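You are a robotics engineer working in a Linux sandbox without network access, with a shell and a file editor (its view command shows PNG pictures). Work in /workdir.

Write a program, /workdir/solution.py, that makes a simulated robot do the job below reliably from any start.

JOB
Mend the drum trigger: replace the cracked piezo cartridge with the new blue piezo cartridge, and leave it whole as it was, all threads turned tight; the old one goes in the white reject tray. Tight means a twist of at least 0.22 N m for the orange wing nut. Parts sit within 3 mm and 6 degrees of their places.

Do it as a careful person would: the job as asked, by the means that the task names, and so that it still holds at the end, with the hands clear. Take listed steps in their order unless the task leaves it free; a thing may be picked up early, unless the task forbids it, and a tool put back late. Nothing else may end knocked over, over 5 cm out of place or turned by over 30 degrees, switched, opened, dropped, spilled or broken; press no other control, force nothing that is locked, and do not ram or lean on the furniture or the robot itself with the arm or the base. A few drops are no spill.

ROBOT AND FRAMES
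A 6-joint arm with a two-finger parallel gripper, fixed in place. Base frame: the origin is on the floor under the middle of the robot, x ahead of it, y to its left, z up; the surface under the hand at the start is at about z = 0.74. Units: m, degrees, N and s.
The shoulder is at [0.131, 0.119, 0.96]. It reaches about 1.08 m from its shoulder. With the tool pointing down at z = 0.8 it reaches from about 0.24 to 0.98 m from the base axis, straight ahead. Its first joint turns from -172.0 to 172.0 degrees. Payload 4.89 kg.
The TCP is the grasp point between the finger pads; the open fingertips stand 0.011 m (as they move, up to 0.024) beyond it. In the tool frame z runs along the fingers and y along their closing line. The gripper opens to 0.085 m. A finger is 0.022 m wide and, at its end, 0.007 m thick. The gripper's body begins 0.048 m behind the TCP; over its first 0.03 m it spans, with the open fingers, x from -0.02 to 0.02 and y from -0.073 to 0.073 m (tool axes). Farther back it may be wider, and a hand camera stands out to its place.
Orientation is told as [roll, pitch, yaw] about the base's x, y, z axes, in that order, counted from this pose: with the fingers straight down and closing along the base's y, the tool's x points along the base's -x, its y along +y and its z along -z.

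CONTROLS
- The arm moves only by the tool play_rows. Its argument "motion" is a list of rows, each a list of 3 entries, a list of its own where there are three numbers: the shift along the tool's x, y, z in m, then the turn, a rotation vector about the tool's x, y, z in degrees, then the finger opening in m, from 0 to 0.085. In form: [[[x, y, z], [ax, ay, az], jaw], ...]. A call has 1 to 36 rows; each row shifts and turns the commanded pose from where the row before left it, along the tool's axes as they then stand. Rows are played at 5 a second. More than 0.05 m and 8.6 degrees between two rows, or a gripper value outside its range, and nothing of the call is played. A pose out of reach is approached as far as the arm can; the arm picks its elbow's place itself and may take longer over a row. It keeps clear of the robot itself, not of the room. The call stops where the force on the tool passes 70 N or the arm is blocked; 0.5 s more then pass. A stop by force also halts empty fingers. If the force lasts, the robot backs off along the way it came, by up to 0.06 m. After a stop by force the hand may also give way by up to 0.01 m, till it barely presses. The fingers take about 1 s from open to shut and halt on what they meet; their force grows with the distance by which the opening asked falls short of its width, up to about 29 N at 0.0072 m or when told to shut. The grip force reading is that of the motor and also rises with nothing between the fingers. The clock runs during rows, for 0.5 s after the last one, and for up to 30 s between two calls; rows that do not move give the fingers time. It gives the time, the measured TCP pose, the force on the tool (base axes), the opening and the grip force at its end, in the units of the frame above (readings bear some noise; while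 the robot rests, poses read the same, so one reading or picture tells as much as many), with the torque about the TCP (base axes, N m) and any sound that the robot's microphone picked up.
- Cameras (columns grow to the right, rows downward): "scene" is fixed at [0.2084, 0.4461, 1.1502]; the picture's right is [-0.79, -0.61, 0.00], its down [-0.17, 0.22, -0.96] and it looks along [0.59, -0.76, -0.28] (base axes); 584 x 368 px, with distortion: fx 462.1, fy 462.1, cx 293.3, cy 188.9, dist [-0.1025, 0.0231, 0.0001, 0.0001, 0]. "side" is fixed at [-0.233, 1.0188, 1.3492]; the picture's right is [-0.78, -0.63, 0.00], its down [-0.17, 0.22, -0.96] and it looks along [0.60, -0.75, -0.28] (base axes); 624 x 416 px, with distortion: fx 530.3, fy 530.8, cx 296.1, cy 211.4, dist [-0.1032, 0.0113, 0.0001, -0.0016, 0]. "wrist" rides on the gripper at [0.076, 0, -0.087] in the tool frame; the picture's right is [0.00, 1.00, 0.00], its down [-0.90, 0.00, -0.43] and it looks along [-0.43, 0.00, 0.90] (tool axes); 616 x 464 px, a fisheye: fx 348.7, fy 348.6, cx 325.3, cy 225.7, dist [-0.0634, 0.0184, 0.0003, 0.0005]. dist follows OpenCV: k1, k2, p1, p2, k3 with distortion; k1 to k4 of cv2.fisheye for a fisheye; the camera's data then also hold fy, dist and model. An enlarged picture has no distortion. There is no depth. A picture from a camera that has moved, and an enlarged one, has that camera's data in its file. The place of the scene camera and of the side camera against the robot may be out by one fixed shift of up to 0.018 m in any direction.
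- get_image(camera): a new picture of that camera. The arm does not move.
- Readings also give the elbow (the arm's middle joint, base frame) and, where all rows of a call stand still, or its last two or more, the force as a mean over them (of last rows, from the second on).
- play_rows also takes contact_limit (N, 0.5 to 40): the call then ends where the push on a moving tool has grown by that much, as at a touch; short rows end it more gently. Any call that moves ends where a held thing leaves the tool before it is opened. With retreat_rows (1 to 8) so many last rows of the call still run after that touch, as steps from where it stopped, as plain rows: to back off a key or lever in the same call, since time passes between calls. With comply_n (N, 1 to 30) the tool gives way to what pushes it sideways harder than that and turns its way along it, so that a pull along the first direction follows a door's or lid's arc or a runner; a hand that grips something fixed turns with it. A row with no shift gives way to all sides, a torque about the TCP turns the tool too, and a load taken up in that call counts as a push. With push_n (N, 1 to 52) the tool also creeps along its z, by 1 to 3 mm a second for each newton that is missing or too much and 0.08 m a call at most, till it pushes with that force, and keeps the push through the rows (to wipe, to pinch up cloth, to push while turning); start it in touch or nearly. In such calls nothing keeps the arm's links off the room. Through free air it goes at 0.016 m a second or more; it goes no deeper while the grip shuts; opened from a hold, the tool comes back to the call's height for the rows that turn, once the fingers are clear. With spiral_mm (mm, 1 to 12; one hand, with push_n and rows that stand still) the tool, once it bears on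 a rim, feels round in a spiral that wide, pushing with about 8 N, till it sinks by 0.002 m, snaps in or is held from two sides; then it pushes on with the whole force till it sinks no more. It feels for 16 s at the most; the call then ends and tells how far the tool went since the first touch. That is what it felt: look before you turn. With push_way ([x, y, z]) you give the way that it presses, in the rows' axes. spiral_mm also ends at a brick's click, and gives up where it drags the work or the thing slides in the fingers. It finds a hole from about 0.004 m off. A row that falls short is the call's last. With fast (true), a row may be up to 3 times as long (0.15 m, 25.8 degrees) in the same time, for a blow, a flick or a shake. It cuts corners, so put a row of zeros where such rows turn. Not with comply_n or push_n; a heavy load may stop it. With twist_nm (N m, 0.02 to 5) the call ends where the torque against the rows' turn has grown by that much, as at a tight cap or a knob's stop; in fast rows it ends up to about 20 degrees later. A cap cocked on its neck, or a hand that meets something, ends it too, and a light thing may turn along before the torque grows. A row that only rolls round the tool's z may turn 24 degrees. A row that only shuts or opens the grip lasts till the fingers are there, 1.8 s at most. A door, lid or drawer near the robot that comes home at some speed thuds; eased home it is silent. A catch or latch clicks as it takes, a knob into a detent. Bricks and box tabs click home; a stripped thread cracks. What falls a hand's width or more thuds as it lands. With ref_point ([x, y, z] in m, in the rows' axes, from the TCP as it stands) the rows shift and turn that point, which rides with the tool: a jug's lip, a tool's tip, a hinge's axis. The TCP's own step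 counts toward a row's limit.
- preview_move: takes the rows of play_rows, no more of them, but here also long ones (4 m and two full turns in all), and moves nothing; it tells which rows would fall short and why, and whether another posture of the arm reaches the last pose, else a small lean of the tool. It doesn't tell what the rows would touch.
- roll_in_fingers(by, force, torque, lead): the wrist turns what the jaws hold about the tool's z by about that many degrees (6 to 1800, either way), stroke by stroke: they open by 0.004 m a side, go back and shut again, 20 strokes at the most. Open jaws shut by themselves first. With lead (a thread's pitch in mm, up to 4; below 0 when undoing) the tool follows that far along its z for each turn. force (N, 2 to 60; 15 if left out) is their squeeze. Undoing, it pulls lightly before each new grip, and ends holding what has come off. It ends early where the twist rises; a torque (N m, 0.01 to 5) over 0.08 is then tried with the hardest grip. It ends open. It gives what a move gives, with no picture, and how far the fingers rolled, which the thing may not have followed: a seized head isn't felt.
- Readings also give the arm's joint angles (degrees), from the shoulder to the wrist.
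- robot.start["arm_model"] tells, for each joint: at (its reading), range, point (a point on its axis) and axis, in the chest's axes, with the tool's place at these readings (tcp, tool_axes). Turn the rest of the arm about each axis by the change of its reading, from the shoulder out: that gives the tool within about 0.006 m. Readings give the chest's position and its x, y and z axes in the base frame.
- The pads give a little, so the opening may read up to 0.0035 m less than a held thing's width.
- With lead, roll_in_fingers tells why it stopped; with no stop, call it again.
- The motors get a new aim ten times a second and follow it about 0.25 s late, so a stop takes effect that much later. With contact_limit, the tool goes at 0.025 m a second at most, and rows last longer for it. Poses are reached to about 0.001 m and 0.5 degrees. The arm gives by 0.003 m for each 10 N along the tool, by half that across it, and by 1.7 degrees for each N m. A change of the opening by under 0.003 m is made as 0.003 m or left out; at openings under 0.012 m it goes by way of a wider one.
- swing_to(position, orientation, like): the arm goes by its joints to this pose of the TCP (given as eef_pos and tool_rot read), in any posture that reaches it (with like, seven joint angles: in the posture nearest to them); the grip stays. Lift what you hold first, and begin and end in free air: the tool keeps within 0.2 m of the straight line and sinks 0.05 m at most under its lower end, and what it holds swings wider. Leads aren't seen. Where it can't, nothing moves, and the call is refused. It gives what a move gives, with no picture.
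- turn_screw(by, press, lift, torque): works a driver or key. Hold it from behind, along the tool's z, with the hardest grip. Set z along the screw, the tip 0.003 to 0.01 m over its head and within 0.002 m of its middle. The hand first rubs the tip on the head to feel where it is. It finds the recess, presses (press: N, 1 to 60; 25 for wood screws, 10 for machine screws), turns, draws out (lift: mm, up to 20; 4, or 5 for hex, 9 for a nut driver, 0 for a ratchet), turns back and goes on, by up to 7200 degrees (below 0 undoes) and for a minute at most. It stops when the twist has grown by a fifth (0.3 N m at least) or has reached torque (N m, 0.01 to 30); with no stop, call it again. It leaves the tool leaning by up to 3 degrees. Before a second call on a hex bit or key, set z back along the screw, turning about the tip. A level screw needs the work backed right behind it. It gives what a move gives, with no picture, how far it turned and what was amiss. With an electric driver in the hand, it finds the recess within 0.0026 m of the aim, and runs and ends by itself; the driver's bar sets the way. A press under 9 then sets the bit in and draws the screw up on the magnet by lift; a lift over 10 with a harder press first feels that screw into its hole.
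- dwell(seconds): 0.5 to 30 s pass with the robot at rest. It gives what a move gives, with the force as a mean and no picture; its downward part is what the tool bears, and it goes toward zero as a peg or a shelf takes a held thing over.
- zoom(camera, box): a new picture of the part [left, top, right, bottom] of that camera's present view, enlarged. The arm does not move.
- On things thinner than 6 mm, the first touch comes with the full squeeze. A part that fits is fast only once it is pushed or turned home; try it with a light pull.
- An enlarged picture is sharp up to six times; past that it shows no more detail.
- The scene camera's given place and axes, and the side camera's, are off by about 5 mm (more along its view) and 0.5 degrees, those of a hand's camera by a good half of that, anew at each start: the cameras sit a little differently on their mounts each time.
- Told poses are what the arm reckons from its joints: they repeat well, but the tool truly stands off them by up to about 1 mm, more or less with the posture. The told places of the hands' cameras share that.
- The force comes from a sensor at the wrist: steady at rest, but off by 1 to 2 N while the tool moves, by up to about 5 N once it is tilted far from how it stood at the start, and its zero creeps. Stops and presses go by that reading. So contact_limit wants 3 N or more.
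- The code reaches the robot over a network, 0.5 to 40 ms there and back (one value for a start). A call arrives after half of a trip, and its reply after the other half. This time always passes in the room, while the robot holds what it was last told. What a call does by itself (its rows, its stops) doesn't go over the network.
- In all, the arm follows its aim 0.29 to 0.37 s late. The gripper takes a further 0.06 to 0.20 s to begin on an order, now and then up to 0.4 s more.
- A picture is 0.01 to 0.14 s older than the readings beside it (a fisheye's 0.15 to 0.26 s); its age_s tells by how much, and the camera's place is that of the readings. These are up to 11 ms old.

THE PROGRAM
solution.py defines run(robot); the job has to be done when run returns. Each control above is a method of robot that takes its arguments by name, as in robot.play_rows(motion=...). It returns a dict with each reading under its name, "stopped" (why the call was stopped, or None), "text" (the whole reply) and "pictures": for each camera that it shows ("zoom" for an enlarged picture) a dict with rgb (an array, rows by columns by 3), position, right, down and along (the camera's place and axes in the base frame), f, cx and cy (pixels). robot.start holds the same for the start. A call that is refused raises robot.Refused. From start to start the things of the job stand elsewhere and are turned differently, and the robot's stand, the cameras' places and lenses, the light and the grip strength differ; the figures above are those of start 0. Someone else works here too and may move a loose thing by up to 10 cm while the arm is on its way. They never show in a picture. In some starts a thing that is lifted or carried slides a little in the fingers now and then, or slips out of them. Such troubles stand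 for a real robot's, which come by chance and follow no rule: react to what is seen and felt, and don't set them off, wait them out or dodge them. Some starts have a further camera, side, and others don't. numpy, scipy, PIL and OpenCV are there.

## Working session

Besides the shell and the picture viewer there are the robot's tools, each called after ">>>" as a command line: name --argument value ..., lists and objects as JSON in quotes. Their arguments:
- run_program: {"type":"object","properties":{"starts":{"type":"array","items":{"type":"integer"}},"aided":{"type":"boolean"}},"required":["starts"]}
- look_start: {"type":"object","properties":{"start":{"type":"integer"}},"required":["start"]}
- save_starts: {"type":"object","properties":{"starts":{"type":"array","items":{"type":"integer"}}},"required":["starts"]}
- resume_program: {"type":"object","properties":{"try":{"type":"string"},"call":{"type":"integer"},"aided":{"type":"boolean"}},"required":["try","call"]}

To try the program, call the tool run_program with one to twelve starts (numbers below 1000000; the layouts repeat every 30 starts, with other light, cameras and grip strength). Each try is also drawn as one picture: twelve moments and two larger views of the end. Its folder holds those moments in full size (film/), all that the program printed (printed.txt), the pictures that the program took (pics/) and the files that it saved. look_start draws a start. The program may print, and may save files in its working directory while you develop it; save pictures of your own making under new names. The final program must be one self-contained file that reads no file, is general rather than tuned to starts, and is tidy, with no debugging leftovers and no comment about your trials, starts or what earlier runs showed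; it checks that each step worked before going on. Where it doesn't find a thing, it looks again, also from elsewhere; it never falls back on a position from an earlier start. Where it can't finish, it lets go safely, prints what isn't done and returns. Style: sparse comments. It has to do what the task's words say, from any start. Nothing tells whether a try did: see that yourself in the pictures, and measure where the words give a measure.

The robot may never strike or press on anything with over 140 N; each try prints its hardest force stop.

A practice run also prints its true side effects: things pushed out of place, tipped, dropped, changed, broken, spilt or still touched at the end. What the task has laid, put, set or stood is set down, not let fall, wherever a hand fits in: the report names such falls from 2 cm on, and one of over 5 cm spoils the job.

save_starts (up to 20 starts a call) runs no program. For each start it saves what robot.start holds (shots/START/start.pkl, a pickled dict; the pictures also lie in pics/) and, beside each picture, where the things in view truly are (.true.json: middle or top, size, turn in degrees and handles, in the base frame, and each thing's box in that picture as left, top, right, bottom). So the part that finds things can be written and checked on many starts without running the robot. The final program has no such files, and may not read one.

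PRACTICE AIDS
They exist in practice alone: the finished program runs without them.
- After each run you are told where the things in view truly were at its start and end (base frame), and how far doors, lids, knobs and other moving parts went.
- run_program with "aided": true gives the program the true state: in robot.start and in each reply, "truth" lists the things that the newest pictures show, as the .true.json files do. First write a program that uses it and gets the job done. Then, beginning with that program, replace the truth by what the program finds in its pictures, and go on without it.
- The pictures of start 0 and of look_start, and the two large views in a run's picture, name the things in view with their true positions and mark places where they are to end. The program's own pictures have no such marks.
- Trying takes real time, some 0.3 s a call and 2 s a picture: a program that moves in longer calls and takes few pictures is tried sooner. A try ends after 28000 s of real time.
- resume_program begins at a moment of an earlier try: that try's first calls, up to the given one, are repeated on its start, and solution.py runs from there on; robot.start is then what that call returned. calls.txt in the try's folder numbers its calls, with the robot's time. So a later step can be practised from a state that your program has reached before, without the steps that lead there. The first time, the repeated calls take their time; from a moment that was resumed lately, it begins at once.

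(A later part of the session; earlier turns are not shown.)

```bash
cd /workdir; ./build.sh final; cmp solution.py final_v1.py && echo same; cat src/a_head.py src/c_shapes.py
```

```text
1702 solution.py
same
"""Replaces the cracked piezo cartridge of a drum trigger, guided by the wrist camera and by touch."""
from collections import Counter, namedtuple
from copy import copy
from functools import cached_property, lru_cache
from itertools import product

import cv2
import numpy as np
from scipy.optimize import minimize
from scipy.spatial import ConvexHull
from scipy.spatial.transform import Rotation

MM = 0.001
UP = np.array([0.0, 0.0, 1.0])
TOOL_DOWN = np.diag([-1.0, 1.0, -1.0])
TABLE_GUESS = 0.74
WIDEST = 0.085
WRIST_RANGE = 160
APPROACH = 45 * MM


class Setback(Exception):
    """A step went wrong and may be tried again."""


class Slipped(Setback):
    """The held part has left the fingers."""


class Blocked(Setback):
    """The hand has met something on its way."""


# ---------------------------------------------------------------- poses

def length(v):
    return np.linalg.norm(v)


def unit(v):
    v = np.asarray(v, float)
    return v / np.maximum(np.linalg.norm(v, axis=-1, keepdims=True), 1e-12)


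def turn(vector):
    """Rotation matrix of a rotation vector in degrees."""
    return cv2.Rodrigues(np.radians(np.asarray(vector, float)))[0]


def turn_vector(matrix):
    return Rotation.from_matrix(matrix).as_rotvec(degrees=True)


def pose(place=(0, 0, 0), axes=None):
    out = np.eye(4)
    out[:3, 3] = place
    if axes is not None:
        out[:3, :3] = axes
    return out


def inverse(frame):
    return pose(-frame[:3, 3] @ frame[:3, :3], frame[:3, :3].T)


def apply(frame, points):
    return np.asarray(points) @ frame[:3, :3].T + frame[:3, 3]


def shifted(frame, by):
    return pose(frame[:3, 3] + by, frame[:3, :3])


def at_height(frame, z):
    return shifted(frame, UP * (z - frame[2, 3]))


def lean_onto(axis):
    """The shortest rotation vector that takes the vertical onto axis."""
    return unit(np.cross(UP, axis) + [0, 1e-9, 0]) * np.degrees(np.arccos(np.clip(axis[2], -1, 1)))


def tilt_of(frame):
    return np.degrees(np.arccos(np.clip(frame[2, 2], -1, 1)))


def heading(vector):
    return np.degrees(np.arctan2(vector[1], vector[0]))


def wrap(angle, period=360.0):
    return (angle + period / 2) % period - period / 2


def level(place, yaw=0.0):
    return pose(place, turn(UP * yaw))


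def spun(yaw):
    return level((0, 0, 0), yaw)


def tool_pose(place, yaw, lean=(0, 0, 0)):
    return pose(place, turn(lean) @ turn(UP * yaw) @ TOOL_DOWN)


def lean_of(tool):
    return lean_onto(-tool[:3, 2])


def backed(tool, distance):
    return shifted(tool, -distance * tool[:3, 2])


def middle_yaw(place):
    """The tool's yaw over this place when the last joint stands in the middle of its range."""
    return heading(place) - 12


def wrist_yaw(tool):
    """The tool's yaw, counted so that it never passes the last joint's stop."""
    upright, middle = turn(-lean_of(tool)) @ tool[:3, :3], middle_yaw(tool[:3, 3])
    return middle + wrap(heading(-upright[:, 0]) - middle)


def between(start, end, share):
    yaw = wrist_yaw(start) * (1 - share) + wrist_yaw(end) * share
    lean = lean_of(start) * (1 - share) + lean_of(end) * share
    return tool_pose(start[:3, 3] * (1 - share) + end[:3, 3] * share, yaw, lean)


def finger_reach(opening):
    """How far the fingertips stand beyond the TCP."""
    return np.interp(opening, np.array([16, 30, 40, 50, 65, 85]) * MM,
                     np.array([23.9, 23.2, 21.9, 20.6, 17.4, 10.6]) * MM)


# ---------------------------------------------------------------- shapes, in mm about each thing's middle

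def ring(radius, z, x=0.0, count=32):
    angle = np.arange(count) * 2 * np.pi / count
    return np.c_[x + radius * np.cos(angle), radius * np.sin(angle), np.full(count, float(z))]


def lathe(*profile, x=0.0):
    return np.vstack([ring(radius, z, x) for radius, z in profile])


def box(low, high, bevel=0.0):
    corners = np.array([[x, y, z] for x in (-1, 1) for y in (-1, 1) for z in (-1, 1)])
    middle, half = np.add(low, high) / 2, np.subtract(high, low) / 2
    return np.vstack([middle + corners * (half - bevel * (1 - axis)) for axis in np.eye(3)])


class Shape:
    """Convex pieces and lines drawn on the first of them, with sample points along all edges."""

    def __init__(self, pieces, lines=(), spacing=2.0, sharp=60):
        self.pieces, self.planes, samples = [], [], []
        for index, corners in enumerate(pieces):
            corners = np.unique(np.round(corners, 6), axis=0)
            hull = ConvexHull(corners)
            self.pieces.append(corners * MM)
            self.planes.append(np.unique(np.round(hull.equations, 5), axis=0) * [1, 1, 1, MM])
            for face, others in enumerate(hull.neighbors):
                for k, other in enumerate(others):
                    one, two = hull.equations[[face, other], :3]
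                    if face < other and one @ two < 0.99999:
                        a, b = corners[np.delete(hull.simplices[face], k)]
                        samples += self.along(a, b, spacing, one, two, one @ two < np.cos(np.radians(sharp)), index)
        for loop, normal in lines:
            for a, b in zip(loop, np.roll(loop, 1, axis=0)):
                samples += self.along(a, b, spacing, normal, normal, True, 0)
        columns = [np.array(column) for column in zip(*samples)]
        self.points, self.tangents, self.face_a, self.face_b, self.crease, self.owner = columns
        self.wires = [np.vstack([piece, self.points[self.owner == i]]) for i, piece in enumerate(self.pieces)]
        self.corners = np.vstack(self.pieces)
        self.size = np.ptp(self.corners, axis=0)
        self.middle = self.corners.min(axis=0) + self.size / 2
        self.radius = np.linalg.norm(self.corners - self.middle, axis=1).max()
        self.body = self.fill()

    @staticmethod
    def along(a, b, spacing, *tags):
        count = max(1, int(round(np.linalg.norm(b - a) / spacing)))
        return [((a + (b - a) * (i + 0.5) / count) * MM, unit(b - a), *tags) for i in range(count)]

    def contains(self, points, margin=0.0):
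        inside = np.zeros(len(points), bool)
        for planes in self.planes:
            inside |= (points @ planes[:, :3].T + planes[:, 3]).max(axis=1) < margin
        return inside

    def fill(self, pitch=4 * MM):
        """A cloud of points over the outside of the shape."""
        axes = [np.linspace(low, high, int((high - low) / pitch) + 2)
                for low, high in zip(self.corners.min(axis=0), self.corners.max(axis=0))]
        grid = np.stack(np.meshgrid(*axes), -1).reshape(-1, 3)
        cloud = np.vstack([self.corners, self.points, grid[self.contains(grid, 1e-5) & ~self.contains(grid, -pitch)]])
        return cloud[np.unique(np.round(cloud / (pitch / 2)), axis=0, return_index=True)[1]]

    def blocks(self, eye, points, owner=None):
        """Which points the shape hides from eye; all in the shape's own frame."""
        hidden = np.zeros(len(points), bool)
        rays = points - eye
        for index, planes in enumerate(self.planes):
            rate = rays @ planes[:, :3].T
            when = -(planes[:, :3] @ eye + planes[:, 3]) / np.where(np.abs(rate) < 1e-12, 1e-12, rate)
            enter = np.where(rate < 0, when, 0).max(axis=1)
            leave = np.where(rate < 0, 9, when).min(axis=1)
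            hit = (enter < leave) & (enter < 1 - 0.4 * MM / np.linalg.norm(rays, axis=1))
            hidden |= hit if owner is None else hit & (owner != index)
        return hidden


def bar(width, height):
    holes = [(ring(3.75, side * height / 2, x, 16), side * UP) for x in (-72, 72) for side in (-1, 1)]
    return Shape([box((-90, -width / 2, -height / 2), (90, width / 2, height / 2))], holes, spacing=3)


@lru_cache(maxsize=None)
def gripper_at(millimetres):
    gap, tip = millimetres / 2, finger_reach(millimetres * MM) / MM
    finger = [box((-11.2, gap - 0.2, tip - 38), (11.2, gap + 7.5, tip)),
              box((-8, gap + 6, tip - 45), (8, gap + 12, tip - 6)),
              box((-14, gap + 2, tip - 60), (14, gap + 35, tip - 41)),
              np.vstack([box((-20, gap + 1, tip - 60), (20, gap + 30, tip - 52)),
                         box((-20, 3, -90), (20, 55 + gap / 2, -70))])]
    pieces = [piece * [1, side, 1] for piece in finger for side in (-1, 1)]
    return Shape(pieces + [box((-21, -40, -90), (21, 40, -50))], spacing=4)


def gripper_shape(opening):
    """The gripper's outline in the tool frame."""
    return gripper_at(round(max(opening, 0) / MM))


def hand_points(opening):
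    return np.vstack([gripper_shape(opening).body, WRIST.body])


def joint_points(tool):
    """Points round the arm's wrist joints, in the base frame."""
    outward = turn(UP * middle_yaw(tool[:3, 3]))[:, 0]
    sideways, last = np.cross(UP, outward), backed(tool, 0.242)[:3, 3]
    inner = last - 0.1 * unit(np.cross(tool[:3, 2], sideways))
    return np.vstack([centre + 0.068 * BALL for centre in (last, inner, inner - 0.127 * sideways)])


BALL = np.vstack([ring(np.cos(angle), np.sin(angle), count=20) for angle in np.linspace(-1.5, 1.5, 11)])
WRIST = Shape([box((20, -25, -130), (98, 25, -72)), lathe((40, -80), (48, -130), (60, -260))], spacing=8)
BASE = Shape([box((-96, -40, 0), (96, 40, 14), 1.0), lathe((21.1, 14), (21.1, 18.2))]
             + [lathe((10, 14), (10, 45), x=x) for x in (-72, 72)]
             + [lathe((2.9, 45), (2.9, 83), (2, 84), x=x) for x in (-72, 72)], spacing=3)
SLAB = Shape([box((-96, -40, 0), (96, 40, 14))], spacing=3, sharp=180)
TRAY = Shape([box((-53, -43, -11), (53, 43, -7))]
             + [box((-51, 42, -9), (51, 45, 11)) * [1, side, 1] for side in (-1, 1)]
             + [box((52, -41, -9), (55, 41, 11)) * [side, 1, 1] for side in (-1, 1)], spacing=4)
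CARTRIDGE = Shape([lathe((16, -8.5), (17, -7.5), (17, 7.5), (16, 8.5))],
                  [(ring(13.5, 8.8), UP), (ring(8.5, 8.9), UP)])
CAP = Shape([lathe((22.2, -9), (22.2, 7.3), (20.2, 9.3))], [(ring(17.7, -7.8), -UP)])
NUT = Shape([lathe((8, -9), (8, 2.6))] + [box((6.7, -2.5, -6), (18, 2.5, 8.8), 0.9) * [side, 1, 1] for side in (-1, 1)],
            [(ring(3.4, 2.6, count=16), UP), (ring(3.4, -9, count=16), -UP)], spacing=1.5)
PLATE, PAD, SQUEEZED_PAD = bar(44, 8), bar(36, 14), bar(34.6, 14)
```

```bash
cd /workdir; cat src/g_finder.py
```

```text
# ---------------------------------------------------------------- moving and looking

CLEARANCE = 12 * MM
RESTING = belief([0.03, 0.03, 5], [3, 3, 0.03])


class Finder:
    """Carries the wrist camera about and keeps the knowledge of the bench up to date."""

    def __init__(self, robot):
        self.robot, self.arm, self.bench = robot, Arm(robot), Bench()
        self.lens = robot.get_image(camera="wrist")["pictures"]["wrist"]
        self.bracket = inverse(self.arm.tool) @ camera_pose(self.lens)
        self.mount, self.tint = np.eye(4), 1.0
        self.held = self.offset = None

    def cloud(self):
        """Points on the hand and on what it holds, in the tool frame."""
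        if self.held:
            return np.vstack([hand_points(self.arm.width), apply(self.offset, self.held.shape.body)])
        return np.vstack([hand_points(self.arm.width), hand_points(self.arm.jaw)])

    def travel(self, goal):
        """Goes to goal, or to just above it, as low as the things under the way allow."""
        step, margin = (15 * MM, 10 * MM) if self.held else (25 * MM, 12 * MM)
        path = [self.arm.aim] + stations(self.arm.aim, goal, step)
        relief, cloud = Relief(self.bench, margin, [self.held]), self.cloud()
        floor = np.array([tool[2, 3] + relief.hand_overlap(tool, cloud) + CLEARANCE for tool in path])
        heights = [max(tool[2, 3], floor[max(i - 1, 0):i + 2].max()) for i, tool in enumerate(path)]
        if heights[0] > path[0][2, 3] + 2 * MM:
            self.arm.go(at_height(path[0], heights[0]), step=4 * MM, contact_limit=6)
        goals = [at_height(tool, z) for tool, z in zip(path[1:], heights[1:])]
        if max(goal[2, 3], floor[-1]) < heights[-1]:
            goals.append(at_height(goal, max(goal[2, 3], floor[-1])))
        self.arm.go(*goals, rest=2)

    def hover(self, place, height, yaw):
        """Brings the hand over a place, or as near to that as it reaches."""
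        goals = (tool_pose(place + UP * height - unit(place * [1, 1, 0]) * back, yaw) for back in np.arange(8) * 0.03)
        goal = next(filter(self.arm.reaches, goals), None)
        if goal is None:
            raise Setback("the place is out of reach")
        self.travel(goal)
        if not self.held:
            self.arm.set_jaw(WIDEST)

    def view(self, picture):
        if self.held:
            self.held.pose = self.arm.tool @ self.offset
        return View(picture, self.mount, self.arm.tool, gripper_shape(self.arm.width), self.tint)

    def glance(self):
        return self.view(self.robot.get_image(camera="wrist")["pictures"]["wrist"])

    def zoom(self, points, margin):
        points = apply(inverse(self.arm.tool @ self.bracket @ self.mount), points)
        pixels, border = to_pixels(self.lens, points), margin * self.lens["f"] / length(points.mean(axis=0))
        size = np.array(self.lens["rgb"].shape[1::-1])
        low = np.clip(pixels.min(axis=0) - border, 0, size - 60)
        high = np.clip(pixels.max(axis=0) + border, low + 60, size)
        return self.view(self.robot.zoom(camera="wrist", box=[int(v) for v in (*low, *high)])["pictures"]["zoom"])

    def lookouts(self):
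        """Places, heights and yaws from which the board is surveyed."""
        middle, along = self.bench.board[:3, 3], np.array([0, 0.18, 0])
        yield middle - [0.03, 0, 0], 0.3, 0
        for side in (1, -1):
            yield middle + side * along, 0.22, -90 * side
            yield middle + side * along - [0.18, 0, 0], 0.2, 0
            yield middle + side * along * 1.3, 0.22, 90 * side

    def find_board(self):
        bench, sweep = self.bench, [(0.55, 0.0), (0.5, 0.3), (0.5, -0.3)]
        for _ in range(9):
            view = self.glance()
            teal, points = bench.plan_view(view, view.colours["teal"], bench.z, (0.7, 0), (0.6, 0.9), 3 * MM)
            teal = cv2.morphologyEx((teal > 0.5).view(np.uint8), cv2.MORPH_OPEN, np.ones((5, 5), np.uint8))
            _, labels, stats, _ = cv2.connectedComponentsWithStats(teal)
            patch = points[labels == 1 + stats[1:, cv2.CC_STAT_AREA].argmax()] if len(stats) > 1 else []
            if len(patch) < 400:
                if not sweep:
                    break
                self.arm.go(tool_pose([*sweep.pop(0), bench.z + 0.33], 0), rest=2)
                continue
            middle, size, angle = cv2.minAreaRect(patch[:, :2].astype(np.float32))
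            bench.board, bench.half = level([*middle, bench.z], angle), np.array(size) / 2 + 1.5 * MM
            shades = sample(view.rgb, view.project(patch[None, ::9]))[0] * self.tint
            shades = shades[shades.max(axis=1) <= max(245, np.percentile(shades.max(axis=1), 10))]
            self.tint = np.median(shades / shades[:, 1:2], axis=0) / BOARD_COLOUR
            place, height, yaw = next(self.lookouts())
            if length(place + UP * height - self.arm.aim[:3, 3]) < 0.03:
                return
            self.arm.go(tool_pose(place + UP * height, yaw), rest=2)
        raise Setback("the repair board is not in sight")

    def views_of(self, place, radius, yaws, margin):
        """Enlarged pictures of a place, one for each yaw of the hand."""
        for yaw in sorted(yaws, reverse=bool(wrist_yaw(self.arm.aim) > 0)):
            self.hover(place, 0.075 + 0.9 * radius, yaw)
            yield self.zoom(place + radius * BALL, margin)

    def inspect(self, thing, place, least=0.5):
        """Looks at a place from three sides; returns whether the thing was found there."""
        for _ in range(2):
            thing.lose()
            views = list(self.views_of(place, thing.shape.radius, (-75, 0, 75), 25 * MM))
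            if not self.recognise(thing, views, place, least):
                return False
            if length((thing.place - place)[:2]) < 30 * MM:
                break
            place = thing.place
        return True

    def recognise(self, thing, views, place, least):
        """Fits the thing to the views, however it lies."""
        bench, shape = self.bench, thing.shape
        maps = [bench.votes(view, thing) for view in views]
        middle = crossing(views, [votes > least for votes in maps], place)
        if middle is None or length(middle - place) > shape.radius + 0.07:
            return False
        outline, others = Outline(shape, views, maps, middle), bench.placed(thing)
        standing = [*middle[:2], bench.z - shape.corners[:, 2].min()]
        starts = outline.best_poses([pose(standing, axes) for axes in FLAT], [2, 3, 4])
        if thing.seat is not None:
            starts = starts[:1] + outline.best_poses([pose(middle, axes) for axes in ATTITUDES], range(6))
            starts += [frame @ OVERTURNED for frame in starts if thing.round]
            starts += [seat for seat in [bench.base.pose @ thing.seat] if length(seat[:3, 3] - middle) < 0.02]
        for _ in range(1 if thing is bench.base else 3):
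            fits = [fit_edges(shape, frame, views, others, (frame, RESTING) if thing is bench.base else None,
                              (4, 3, 2, 1.2, 0.8, 0.5)) for frame in starts]
            best = max(fits, key=lambda fit: fit.tally + 300 * outline.score(fit.pose))
            if best.support > 0.85:
                break
            starts = [best.pose] + [shifted(best.pose @ jolt, UP * rise * MM) for jolt in JOLTS for rise in (-3, 3)]
        thing.pose = self.steadied(thing, best, views)
        enough = outline.score(best.pose) > 0.25 if thing is bench.base else best.support > 0.45
        if not enough or np.mean([bench.purity(view, thing) for view in views]) < 0.7:
            thing.pose = None
        return thing.pose is not None

    def steadied(self, thing, fit, views):
        """The fitted pose, made exactly level where the thing stands flat."""
        frame = fit.pose
        if thing.long and frame[2, 2] < 0:
            frame = frame @ OVERTURNED
        if thing.last_pose is not None and frame[:3, 0] @ thing.last_pose[:3, 0] < 0:
            frame = frame @ spun(180)
        if tilt_of(frame) > (1.5 if thing.long else 4):
            return frame
        frame = level(frame[:3, 3], heading(frame[:3, 0]))
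        for ground in (self.bench.z, self.bench.z - BOARD_THICKNESS):
            z = ground - thing.shape.corners[:, 2].min()
            if abs(z - frame[2, 3]) < 2 * MM:
                frame = at_height(frame, z)
        return fit_edges(thing.shape, frame, views, self.bench.placed(thing), (frame, RESTING), (1.2, 0.8, 0.5)).pose

    def search(self, thing, view=None):
        """Looks for a thing in the given view, and then from all round the board."""
        thing.lose()
        tried, seen = [], []
        for lookout in [None] * (view is not None) + list(self.lookouts()):
            if lookout:
                self.hover(*lookout)
                view = self.glance()
            seen.append(view)
            if self.try_sightings(thing, view, 0.5, tried):
                return True
            if len(seen) == 1 and thing.last_pose is not None and self.inspect(thing, thing.last_pose[:3, 3], 0.2):
                return True
        return any(self.try_sightings(thing, view, 0.3, tried) for view in seen)

    def try_sightings(self, thing, view, least, tried):
        for place in self.bench.sightings(view, thing, least)[:2]:
            if sum(length(place - other) < 0.02 for other in tried) < 2:
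                tried.append(place)
                if self.inspect(thing, place, least):
                    return True
        return False

    def confirm(self, thing, gripped=False):
        """Checks from where the hand is that the thing lies as believed, and refines its pose."""
        shape = thing.gripped_shape if gripped else thing.shape
        view = self.zoom(apply(thing.pose, thing.shape.corners), 7 * MM)
        starts = [thing.pose @ spun(yaw) for yaw in ((0, -15, 15, -30, 30) if thing.shape is NUT else (0,))]
        others = self.bench.placed(thing)
        fit = likeliest(fit_edges(shape, start, [view], others, (start, RESTING), (3, 2, 1.2, 0.8, 0.5))
                        for start in starts)
        if fit.support < 0.33 or length(fit.pose[:3, 3] - thing.pose[:3, 3]) > 4 * MM:
            return False
        if thing is self.bench.base:
            self.bench.move_base(fit.pose)
        thing.pose = fit.pose
        return self.bench.purity(view, thing) > 0.45

    def expect(self, thing):
        if not self.confirm(thing):
            thing.lose()
            raise Setback(f"the {thing.name} is not where it was")

    def feel_board(self):
        """Measures the board's height with the fingertips, on a bare spot."""
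        bench, arm, view = self.bench, self.arm, self.glance()
        teal, points = bench.plan_view(view, view.colours["teal"], bench.z, bench.board[:2, 3],
                                       bench.extent + 0.01, 3 * MM)
        teal = cv2.morphologyEx((teal > 0.5).view(np.uint8), cv2.MORPH_CLOSE, np.ones((3, 3), np.uint8))
        room = np.minimum(cv2.distanceTransform(teal, cv2.DIST_L2, 5) * 3 * MM, 0.09)
        merit = room - 0.1 * np.linalg.norm(points - bench.board[:3, 3], axis=2)
        spot = tool_pose(points.reshape(-1, 3)[merit.argmax()] + UP * finger_reach(0), 0)
        arm.set_jaw(0)
        arm.go(shifted(spot, UP * 0.15), shifted(spot, UP * 0.035))
        touched = arm.move(shifted(spot, -UP * 0.03), step=3 * MM, contact_limit=3.5)
        bench.board = at_height(bench.board, arm.tool[2, 3] - finger_reach(0)) if touched else bench.board
        arm.go(shifted(spot, UP * 0.15))
        if not touched:
            raise Setback("the board was not felt")

    def find_base(self):
        """Finds the base wherever it stands now; what is seated on it has gone along."""
        bench, base = self.bench, self.bench.base
        before = base.pose
        riders = {part: part.pose for part in bench.parts if bench.seated(part)}
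        for part in riders:
            part.pose = None
        found = self.search(base)
        frame, base.pose = base.pose, before
        for part, place in riders.items():
            part.pose = place
        if not found:
            raise Setback("the trigger is not in sight")
        bench.move_base(frame)

    def check_base(self):
        self.hover(self.bench.base.place, 0.11, 90 if wrist_yaw(self.arm.aim) > 0 else -90)
        if not self.confirm(self.bench.base):
            self.find_base()

    def calibrate(self):
        """Fits the camera's true seat on the hand to views of the whole trigger."""
        bench, base = self.bench, self.bench.base
        views = list(self.views_of(base.place, 0.1, (-120, -40, 40, 120), 8 * MM))
        stack = [(part.shape, part.seat) for part in bench.parts if bench.seated(part)]
        stencils = [view.stencil("red") for view in views]
        fits = [fit_mount([(SLAB, np.eye(4))], base.pose, stencils, pose(8 * MM * way), (14, 10, 7, 5, 3, 2, 1), stack)
                for way in (np.zeros(3), *np.eye(3), *-np.eye(3))]
        frame, mount, _ = max(fits, key=lambda fit: fit[2])
        frame, mount, support = fit_mount([(BASE, np.eye(4)), *stack], frame, views, mount,
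                                          (2, 2, 1.2, 0.8, 0.8, 0.5, 0.5))
        if support < 0.45:
            raise Setback("the trigger does not look as it should")
        bench.move_base(frame)
        self.mount = mount
```

```bash
cd /workdir; cat src/f_bench.py
```

```text
# ---------------------------------------------------------------- the bench and the things on it

BOARD_THICKNESS = 9 * MM
BOARD_COLOUR = np.array([0.653, 1.0, 1.03])
THREAD_START = 6 * MM


class Thing:
    """Something that has to be found. A part also has a seat on the trigger's base, and a depth
    to which the fingertips may pass its middle."""

    def __init__(self, name, shape, colours, seat=None, depth=0.0):
        self.name, self.shape, self.colours = name, shape, colours
        self.seat = seat and pose(np.array(seat) * MM)
        self.depth = depth * MM
        self.pose = self.last_pose = None
        self.tight = False

    @property
    def place(self):
        return apply(self.pose, self.shape.middle)

    @property
    def round(self):
        return self.shape in (CARTRIDGE, CAP)

    @property
    def long(self):
        return self.shape in (PLATE, PAD)

    @property
    def drab(self):
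        return self.colours[0] in ("grey", "black")

    @property
    def gripped_shape(self):
        return SQUEEZED_PAD if self.shape is PAD else self.shape

    def lose(self):
        if self.pose is not None:
            self.last_pose, self.pose, self.tight = self.pose, None, False


class Relief:
    """Map of how high things stand on the bench, each grown sideways by a margin.

    The ground well behind the board counts as taken."""

    CELL = 2 * MM

    def __init__(self, bench, margin, without=()):
        self.origin = bench.board[:2, 3] - [0.4, 0.6]
        self.cells = np.stack(np.mgrid[:400, :600], -1) * self.CELL + self.origin
        self.on_board = (np.abs((self.cells - bench.board[:2, 3]) @ bench.board[:2, :2]) < bench.half).all(axis=2)
        self.top = np.where(self.on_board, bench.z, bench.z - BOARD_THICKNESS).astype(np.float32)
        unseen = self.cells[..., 0] - bench.back - 0.07
        self.top += np.clip(2 * unseen, 0, 0.28)
        for shape, frame in bench.placed(*without):
            for corners, planes in zip(shape.pieces, shape.planes):
                self.add(apply(frame, corners), planes @ inverse(frame))
        size = 2 * round(margin / self.CELL) + 1
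        self.top = cv2.dilate(self.top, cv2.getStructuringElement(cv2.MORPH_ELLIPSE, (size, size)))

    def index(self, points):
        cells = np.round((points[..., :2] - self.origin) / self.CELL).astype(int)
        return tuple(np.moveaxis(np.clip(cells, 0, np.subtract(self.top.shape, 1)), -1, 0))

    def add(self, corners, planes):
        window = tuple(slice(index.min(), index.max() + 1) for index in self.index(corners))
        slope = np.where(np.abs(planes[:, 2]) < 1e-6, 1e-6, planes[:, 2])
        heights = -(self.cells[window] @ planes[:, :2].T + planes[:, 3]) / slope
        top, bottom = heights[..., slope > 0].min(axis=2), heights[..., slope < 0].max(axis=2)
        self.top[window] = np.maximum(self.top[window], np.where(top >= bottom, top, 0))

    def overlap(self, frame, points):
        """How far the points have to be raised to clear everything."""
        points = apply(frame, points)
        return (self.top[self.index(points)] - points[:, 2]).max()

    def hand_overlap(self, tool, points):
        return max(self.overlap(tool, points), self.overlap(np.eye(4), joint_points(tool)))

    def room(self):
        """For each cell, the distance to the nearest thing or edge of the board."""
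        free = self.on_board & (self.top < self.top[self.on_board].min() + 1 * MM)
        return cv2.distanceTransform(free.view(np.uint8), cv2.DIST_L2, 5) * self.CELL


class Bench:
    def __init__(self):
        self.board, self.half = pose(UP * (TABLE_GUESS + BOARD_THICKNESS)), None
        self.base = Thing("trigger base", BASE, ["red"])
        self.tray = Thing("reject tray", TRAY, ["grey"])
        self.old = Thing("cracked cartridge", CARTRIDGE, ["grey", "black", "orange", "yellow"], (0, 0, 22.5), 2.7)
        self.new = Thing("new cartridge", CARTRIDGE, ["blue"], (0, 0, 22.5), 2.7)
        self.cap = Thing("cushion cap", CAP, ["yellow"], (0, 0, 35), 5.5)
        self.plate = Thing("strike plate", PLATE, ["grey"], (0, 0, 49), 2.6)
        self.pad = Thing("rubber pad", PAD, ["black"], (0, 0, 60), 5.3)
        self.nuts = [Thing("first wing nut", NUT, ["orange"], (72, 0, 76), 7.3),
                     Thing("second wing nut", NUT, ["orange"], (-72, 0, 76), 7.3)]
        self.stack = [self.new, self.cap, self.plate, self.pad, *self.nuts]
        self.parts = [self.old, *self.stack]
        self.things = [self.base, self.tray, *self.parts]

    @property
    def z(self):
        return self.board[2, 3]

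    @property
    def extent(self):
        """Half of the board's size along x and y."""
        return np.abs(self.board[:2, :2]) @ self.half

    @property
    def back(self):
        return self.board[0, 3] + self.extent[0]

    def known(self, *without):
        return [thing for thing in self.things if thing.pose is not None and thing not in without]

    def placed(self, *without):
        return [(thing.shape, thing.pose) for thing in self.known(*without)]

    def seated(self, part):
        if part.seat is None or part.pose is None or self.base.pose is None:
            return False
        off = inverse(self.base.pose @ part.seat) @ part.pose
        if part.shape is NUT:
            return length(off[:2, 3]) < 8 * MM and -2.5 * MM < off[2, 3] < 11 * MM and tilt_of(off) < 9
        aligned = part.round or abs(wrap(heading(off[:3, 0]), 180)) < 3
        return length(off[:2, 3]) < 2.7 * MM and abs(off[2, 3]) < 2.5 * MM and tilt_of(off) < 5 and aligned

    def rise(self, part):
        """How far the part stands above its seat."""
        return part.pose[2, 3] - (self.base.pose @ part.seat)[2, 3]

    def match_studs(self):
        """The nuts are alike, so each belongs to the stud that it is on."""
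        first, second = self.nuts
        before = sum(map(self.seated, self.nuts))
        first.seat, second.seat = second.seat, first.seat
        if sum(map(self.seated, self.nuts)) <= before:
            first.seat, second.seat = second.seat, first.seat

    def over(self, part, other, margin):
        """Whether the part's middle lies within the other's outline, grown by margin."""
        if part.pose is None or other.pose is None:
            return False
        return (np.abs(apply(inverse(other.pose), part.place)[:2]) < other.shape.size[:2] / 2 + margin).all()

    def in_the_way(self, part):
        """Whether a part lies on the trigger elsewhere than in its seat."""
        if part.pose is None or self.seated(part):
            return False
        points = apply(inverse(self.base.pose) @ part.pose, part.shape.body)
        return (np.abs(points[:, :2]) < BASE.size[:2] / 2 - 1.5 * MM).all(axis=1).any()

    def discarded(self):
        return self.over(self.old, self.tray, -10 * MM) and self.old.place[2] < self.tray.pose[2, 3] + 12 * MM

    def move_base(self, frame):
        for part in [part for part in self.parts if self.seated(part)]:
            part.pose = frame @ inverse(self.base.pose) @ part.pose
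        self.base.pose = frame

    def votes(self, view, thing):
        """For each pixel, from -1 to 1, how much it speaks for being part of the thing."""
        mine = np.any([view.colours[colour] for colour in thing.colours], axis=0)
        foreign = view.colours["teal"] | view.colours["red"] | view.colours["blue"]
        drab = view.colours["drab"] & thing.drab
        votes = np.select([mine, foreign, drab], [1, -1, 0], -0.3).astype(np.float32)
        for other in self.known(thing):
            pieces = other.shape.wires[1:] if other is self.base else other.shape.wires
            covered = view.cover(pieces, other.pose)
            votes[covered & ~mine] = -0.3
            if other is self.tray:
                self.vote_by_contrast(view, votes, covered & drab)
            elif other is self.base or other.shape is CARTRIDGE or set(other.colours) & set(thing.colours):
                votes[covered & mine] = 0.25 if thing.drab or other is not self.base else 1
        if thing is self.base:
            votes[~mine & ~view.colours["teal"]] = 0
        if thing.drab:
            outline = np.vstack([np.linspace([-1, side], [1, side], 30) for side in (-1, 1)]) * (self.half - 3 * MM)
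            self.vote_by_contrast(view, votes, ~view.cover([np.c_[outline, np.zeros(60)]], self.board) & (mine | drab))
        votes[view.blind] = 0
        return votes

    @staticmethod
    def vote_by_contrast(view, votes, region):
        """On a grey ground, a grey thing shows only by being lighter or darker."""
        region = region & ~view.blind
        if region.any():
            light = view.rgb.sum(axis=2)[region] + 20
            votes[region] = np.where(np.abs(np.log(light / np.median(light))) > 0.35, 0.4, -0.02)

    def purity(self, view, thing):
        """The share of the thing's outline that shows its colour, as far as the view can tell."""
        votes = self.votes(view, thing)[view.cover(thing.shape.wires, thing.pose)]
        return (votes.clip(0).sum() + 20) / (np.abs(votes).sum() + 20)

    @staticmethod
    def vacated(view, thing):
        """Whether the bare board shows where the thing is believed to lie."""
        inside = view.cover(thing.shape.wires, thing.pose) & ~view.blind
        return (view.colours["teal"] & inside).sum() > 0.6 * inside.sum() + 20

    def plan_view(self, view, image, z, middle, half, cell):
        """The image as seen from straight above at height z, and the place of each of its cells."""
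        axes = [np.arange(-extent, extent, cell) + centre for centre, extent in zip(middle, half)]
        points = np.stack(np.meshgrid(*axes, [z], indexing="ij"), -1)[:, :, 0]
        return sample(image.astype(np.float32), view.project(points)) * view.frames(points), points

    def sightings(self, view, thing, least):
        """Places where the view shows a patch that could be the thing, the likeliest first."""
        votes, points = self.plan_view(view, self.votes(view, thing), self.z + 8 * MM, self.board[:2, 3],
                                       self.extent + 0.13, 2 * MM)
        patches = cv2.morphologyEx((votes > least).view(np.uint8), cv2.MORPH_OPEN, np.ones((3, 3), np.uint8))
        count, labels, stats, _ = cv2.connectedComponentsWithStats(patches)
        found = []
        for label in set(range(1, count)) - {*labels[[0, -1]].flat, *labels[:, [0, -1]].flat}:
            share = stats[label, cv2.CC_STAT_AREA] * (2 * MM) ** 2 / thing.shape.size[:2].prod()
            place = points[labels == label].mean(axis=0)
            if 0.08 < share < 4 and place[0] < self.back + 0.06:
                away = 0 if thing.last_pose is None else length(place - thing.last_pose[:3, 3])
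                found.append((abs(np.log(share / 0.8)) + away / 0.1, place))
        return [place for _, place in sorted(found, key=lambda item: item[0])]


# ---------------------------------------------------------------- choosing grasps and resting places

Grasp = namedtuple("Grasp", "tool width opening square")


def closing_lines(part):
    """Directions along which the jaws can take the part, each with a cost."""
    x, y, z = part.pose[:3, :3].T
    if part.round:
        lines = [np.cross(z, turn(UP * yaw)[0]) for yaw in range(0, 180, 15)] + [np.cross(z, UP) * 3]
        return [(unit(line), 0) for line in lines if length(line) > 0.5]
    if part.shape is NUT:
        return [(y, 0), (x, 1), (z, 3)] + ([(unit(x * [1, 1, 0]), 0.5)] if 0.1 < abs(x[2]) < 0.45 else [])
    return [(y, 0), (z, 1)]


def approaches(part):
    """Tool poses with the TCP on the part's middle line: (cost, pose, whether it comes square from above)."""
    up, found = part.pose[:3, 2], []
    offsets = (0, -15, 15, -30, 30, -50, 50) if part.long else (0,)
    for line, cost in [(side * line, cost) for line, cost in closing_lines(part) for side in (1, -1)]:
        if abs(line[2]) > 0.75:
            continue
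        plumb = unit(line * line[2] - UP)
        wanted = np.degrees(np.arctan2(np.cross(plumb, -up) @ line, -plumb @ up)) * (abs(line @ up) < 0.7)
        for swing in {np.clip(wanted, -45, 45), *(np.array([30, 15, 0, -15]) * (1 if wanted > 0 else -1))}:
            way = turn(line * swing) @ plumb
            left = np.degrees(np.arccos(np.clip(-way @ up, -1, 1)))
            square = left < 1 and cost == 0
            for offset in offsets:
                tool = pose(apply(part.pose, [offset * MM, 0, 0]), np.column_stack([np.cross(line, way), line, way]))
                awkward = abs(wrist_yaw(tool) - 90) / 900 + max(0, abs(wrist_yaw(tool)) - 100) / 50
                askew = 3 * (not square) + np.interp(left, [0, 135, 150, 165], [0, 3.4, 5, 12]) + 3 * abs(line[2])
                found.append((cost + awkward + askew + abs(offset) / 30, tool, square))
    return sorted(found, key=lambda item: item[0])


def deepest_grasp(part, tool, square, relief):
    """The deepest grasp along this approach that clears the other things, with its cost; or None."""
    points = apply(inverse(tool) @ part.pose, part.shape.body)
    between_pads = points[np.abs(points[:, 0]) < 10 * MM]
    width = np.ptp(between_pads[:, 1])
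    tool = shifted(tool, tool[:3, 1] * (between_pads[:, 1].min() + width / 2))
    full = part.depth if square else 7 * MM
    for less in np.arange(0, 25) * MM:
        bite = between_pads[between_pads[:, 2] < full - less - 2.5 * MM]
        if not len(bite) or np.ptp(bite[:, 1]) < width - 1 * MM or width > WIDEST - 6 * MM:
            return None
        final = backed(tool, finger_reach(width) - full + less)
        if relief.hand_overlap(final, hand_points(width)) > -1 * MM:
            continue
        for slack, cost in ((20, 0), (12, 0.4), (6, 1)):
            opening = min(width + slack * MM, WIDEST)
            if all(relief.hand_overlap(backed(final, back), hand_points(opening)) < -1 * MM
                   for back in (0, APPROACH / 2, APPROACH)):
                if not gripper_shape(opening).contains(apply(inverse(final) @ part.pose, part.shape.body)).any():
                    return cost + less / (3 * MM), Grasp(final, width, opening, square)
    return None


def choose_grasp(part, relief, reaches):
    best, least = None, np.inf
    for cost, tool, square in approaches(part):
        if cost >= least:
            break
        found = deepest_grasp(part, tool, square, relief)
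        if found and cost + found[0] < least and reaches(found[1].tool):
            best, least = found[1], cost + found[0]
    return best


def choose_shove(bench, part, reaches):
    """The shortest straight push that makes room to grip the part, or else the longest that is possible.

    Returns the tool's first pose and its shift, or None."""
    everything, others, bare = Relief(bench, 2 * MM), Relief(bench, 2 * MM, [part]), Relief(bench, 0, [part])
    body, hand = apply(part.pose, part.shape.body) - part.place, hand_points(0)
    core = body - np.clip(body, -2.5 * MM, 2.5 * MM)
    yaws, push = heading(part.pose[:3, 0]) + np.arange(0, 360, 90 if part.long else 30), None
    for distance, yaw in product((0.025, 0.05, 0.09, 0.13), yaws):
        way, across, _ = turn(UP * yaw).T
        shifts = np.linspace(0, distance, 14)[:, None] * way
        moved = copy(part)
        moved.pose = shifted(part.pose, shifts[-1])
        if not bare.on_board[bare.index(moved.place + 0.02 * way)]:
            continue
        if max(bare.overlap(pose(part.place + shift), core) for shift in shifts) > 0:
            continue
        for aside, quarter in product((0, -8 * MM, 8 * MM), (1, -1, 0, 2)):
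            start = tool_pose(part.place + way * ((body @ way).min() - 18 * MM) + across * aside, yaw + 90 * quarter)
            rise = max(others.hand_overlap(shifted(start, shift), hand) for shift in shifts)
            start = shifted(start, UP * (max(rise, everything.hand_overlap(start, hand)) + 2 * MM))
            met = part.place[2] + body[np.abs(body @ across - aside) < 5 * MM, 2]
            if (met > start[2, 3] - finger_reach(0) + 4 * MM).any() and reaches(start):
                push = start, shifts[-1]
                if choose_grasp(moved, others, reaches):
                    return push
                break
    return push


def righting_leans(offset, yaw):
    """Tool attitudes that set the held part upright, or as near as may be; the best first.

    A part that is held upside down is stood on edge, to be turned on from there."""
    tool = tool_pose((0, 0, 0), yaw)
    up = unit((tool @ offset)[:3, 2] + 0.002 * tool[:3, 0])
    need = length(lean_onto(up))
    need = min(need - 90 if need > 120 else need, 60)
    shares = np.linspace(need, 0, int(need / 7.5) + 2)[:-1]
    return [tool_pose((0, 0, 0), yaw, -unit(lean_onto(up)) * angle) for angle in shares]


def free_spots(bench, part, frame, room, relief):
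    """Places on the board with room for the part in this attitude, and what each costs."""
    outline = apply(pose(axes=frame[:3, :3]), part.shape.body[::7])[:, :2]
    spots = relief.cells[::5, ::5][room[::5, ::5] > 20 * MM]
    gaps = room[relief.index(spots[:, None] + outline)].min(axis=1)
    spots, gaps = spots[gaps > 12 * MM], gaps[gaps > 12 * MM]
    costs = np.linalg.norm(spots - part.place[:2], axis=1) + 12 * (32 * MM - gaps).clip(0)
    beside = (spots - bench.base.pose[:2, 3]) @ bench.base.pose[:2, 0]
    costs += 0.15 * (np.abs(beside) < 0.12 + part.shape.radius) * (part is not bench.plate) * (1 + part.long)
    costs += 3 * (spots[:, 0] - bench.base.pose[0, 3]).clip(0)
    return [(costs[i], spots[i]) for i in np.argsort(costs)[:150:3]]
```

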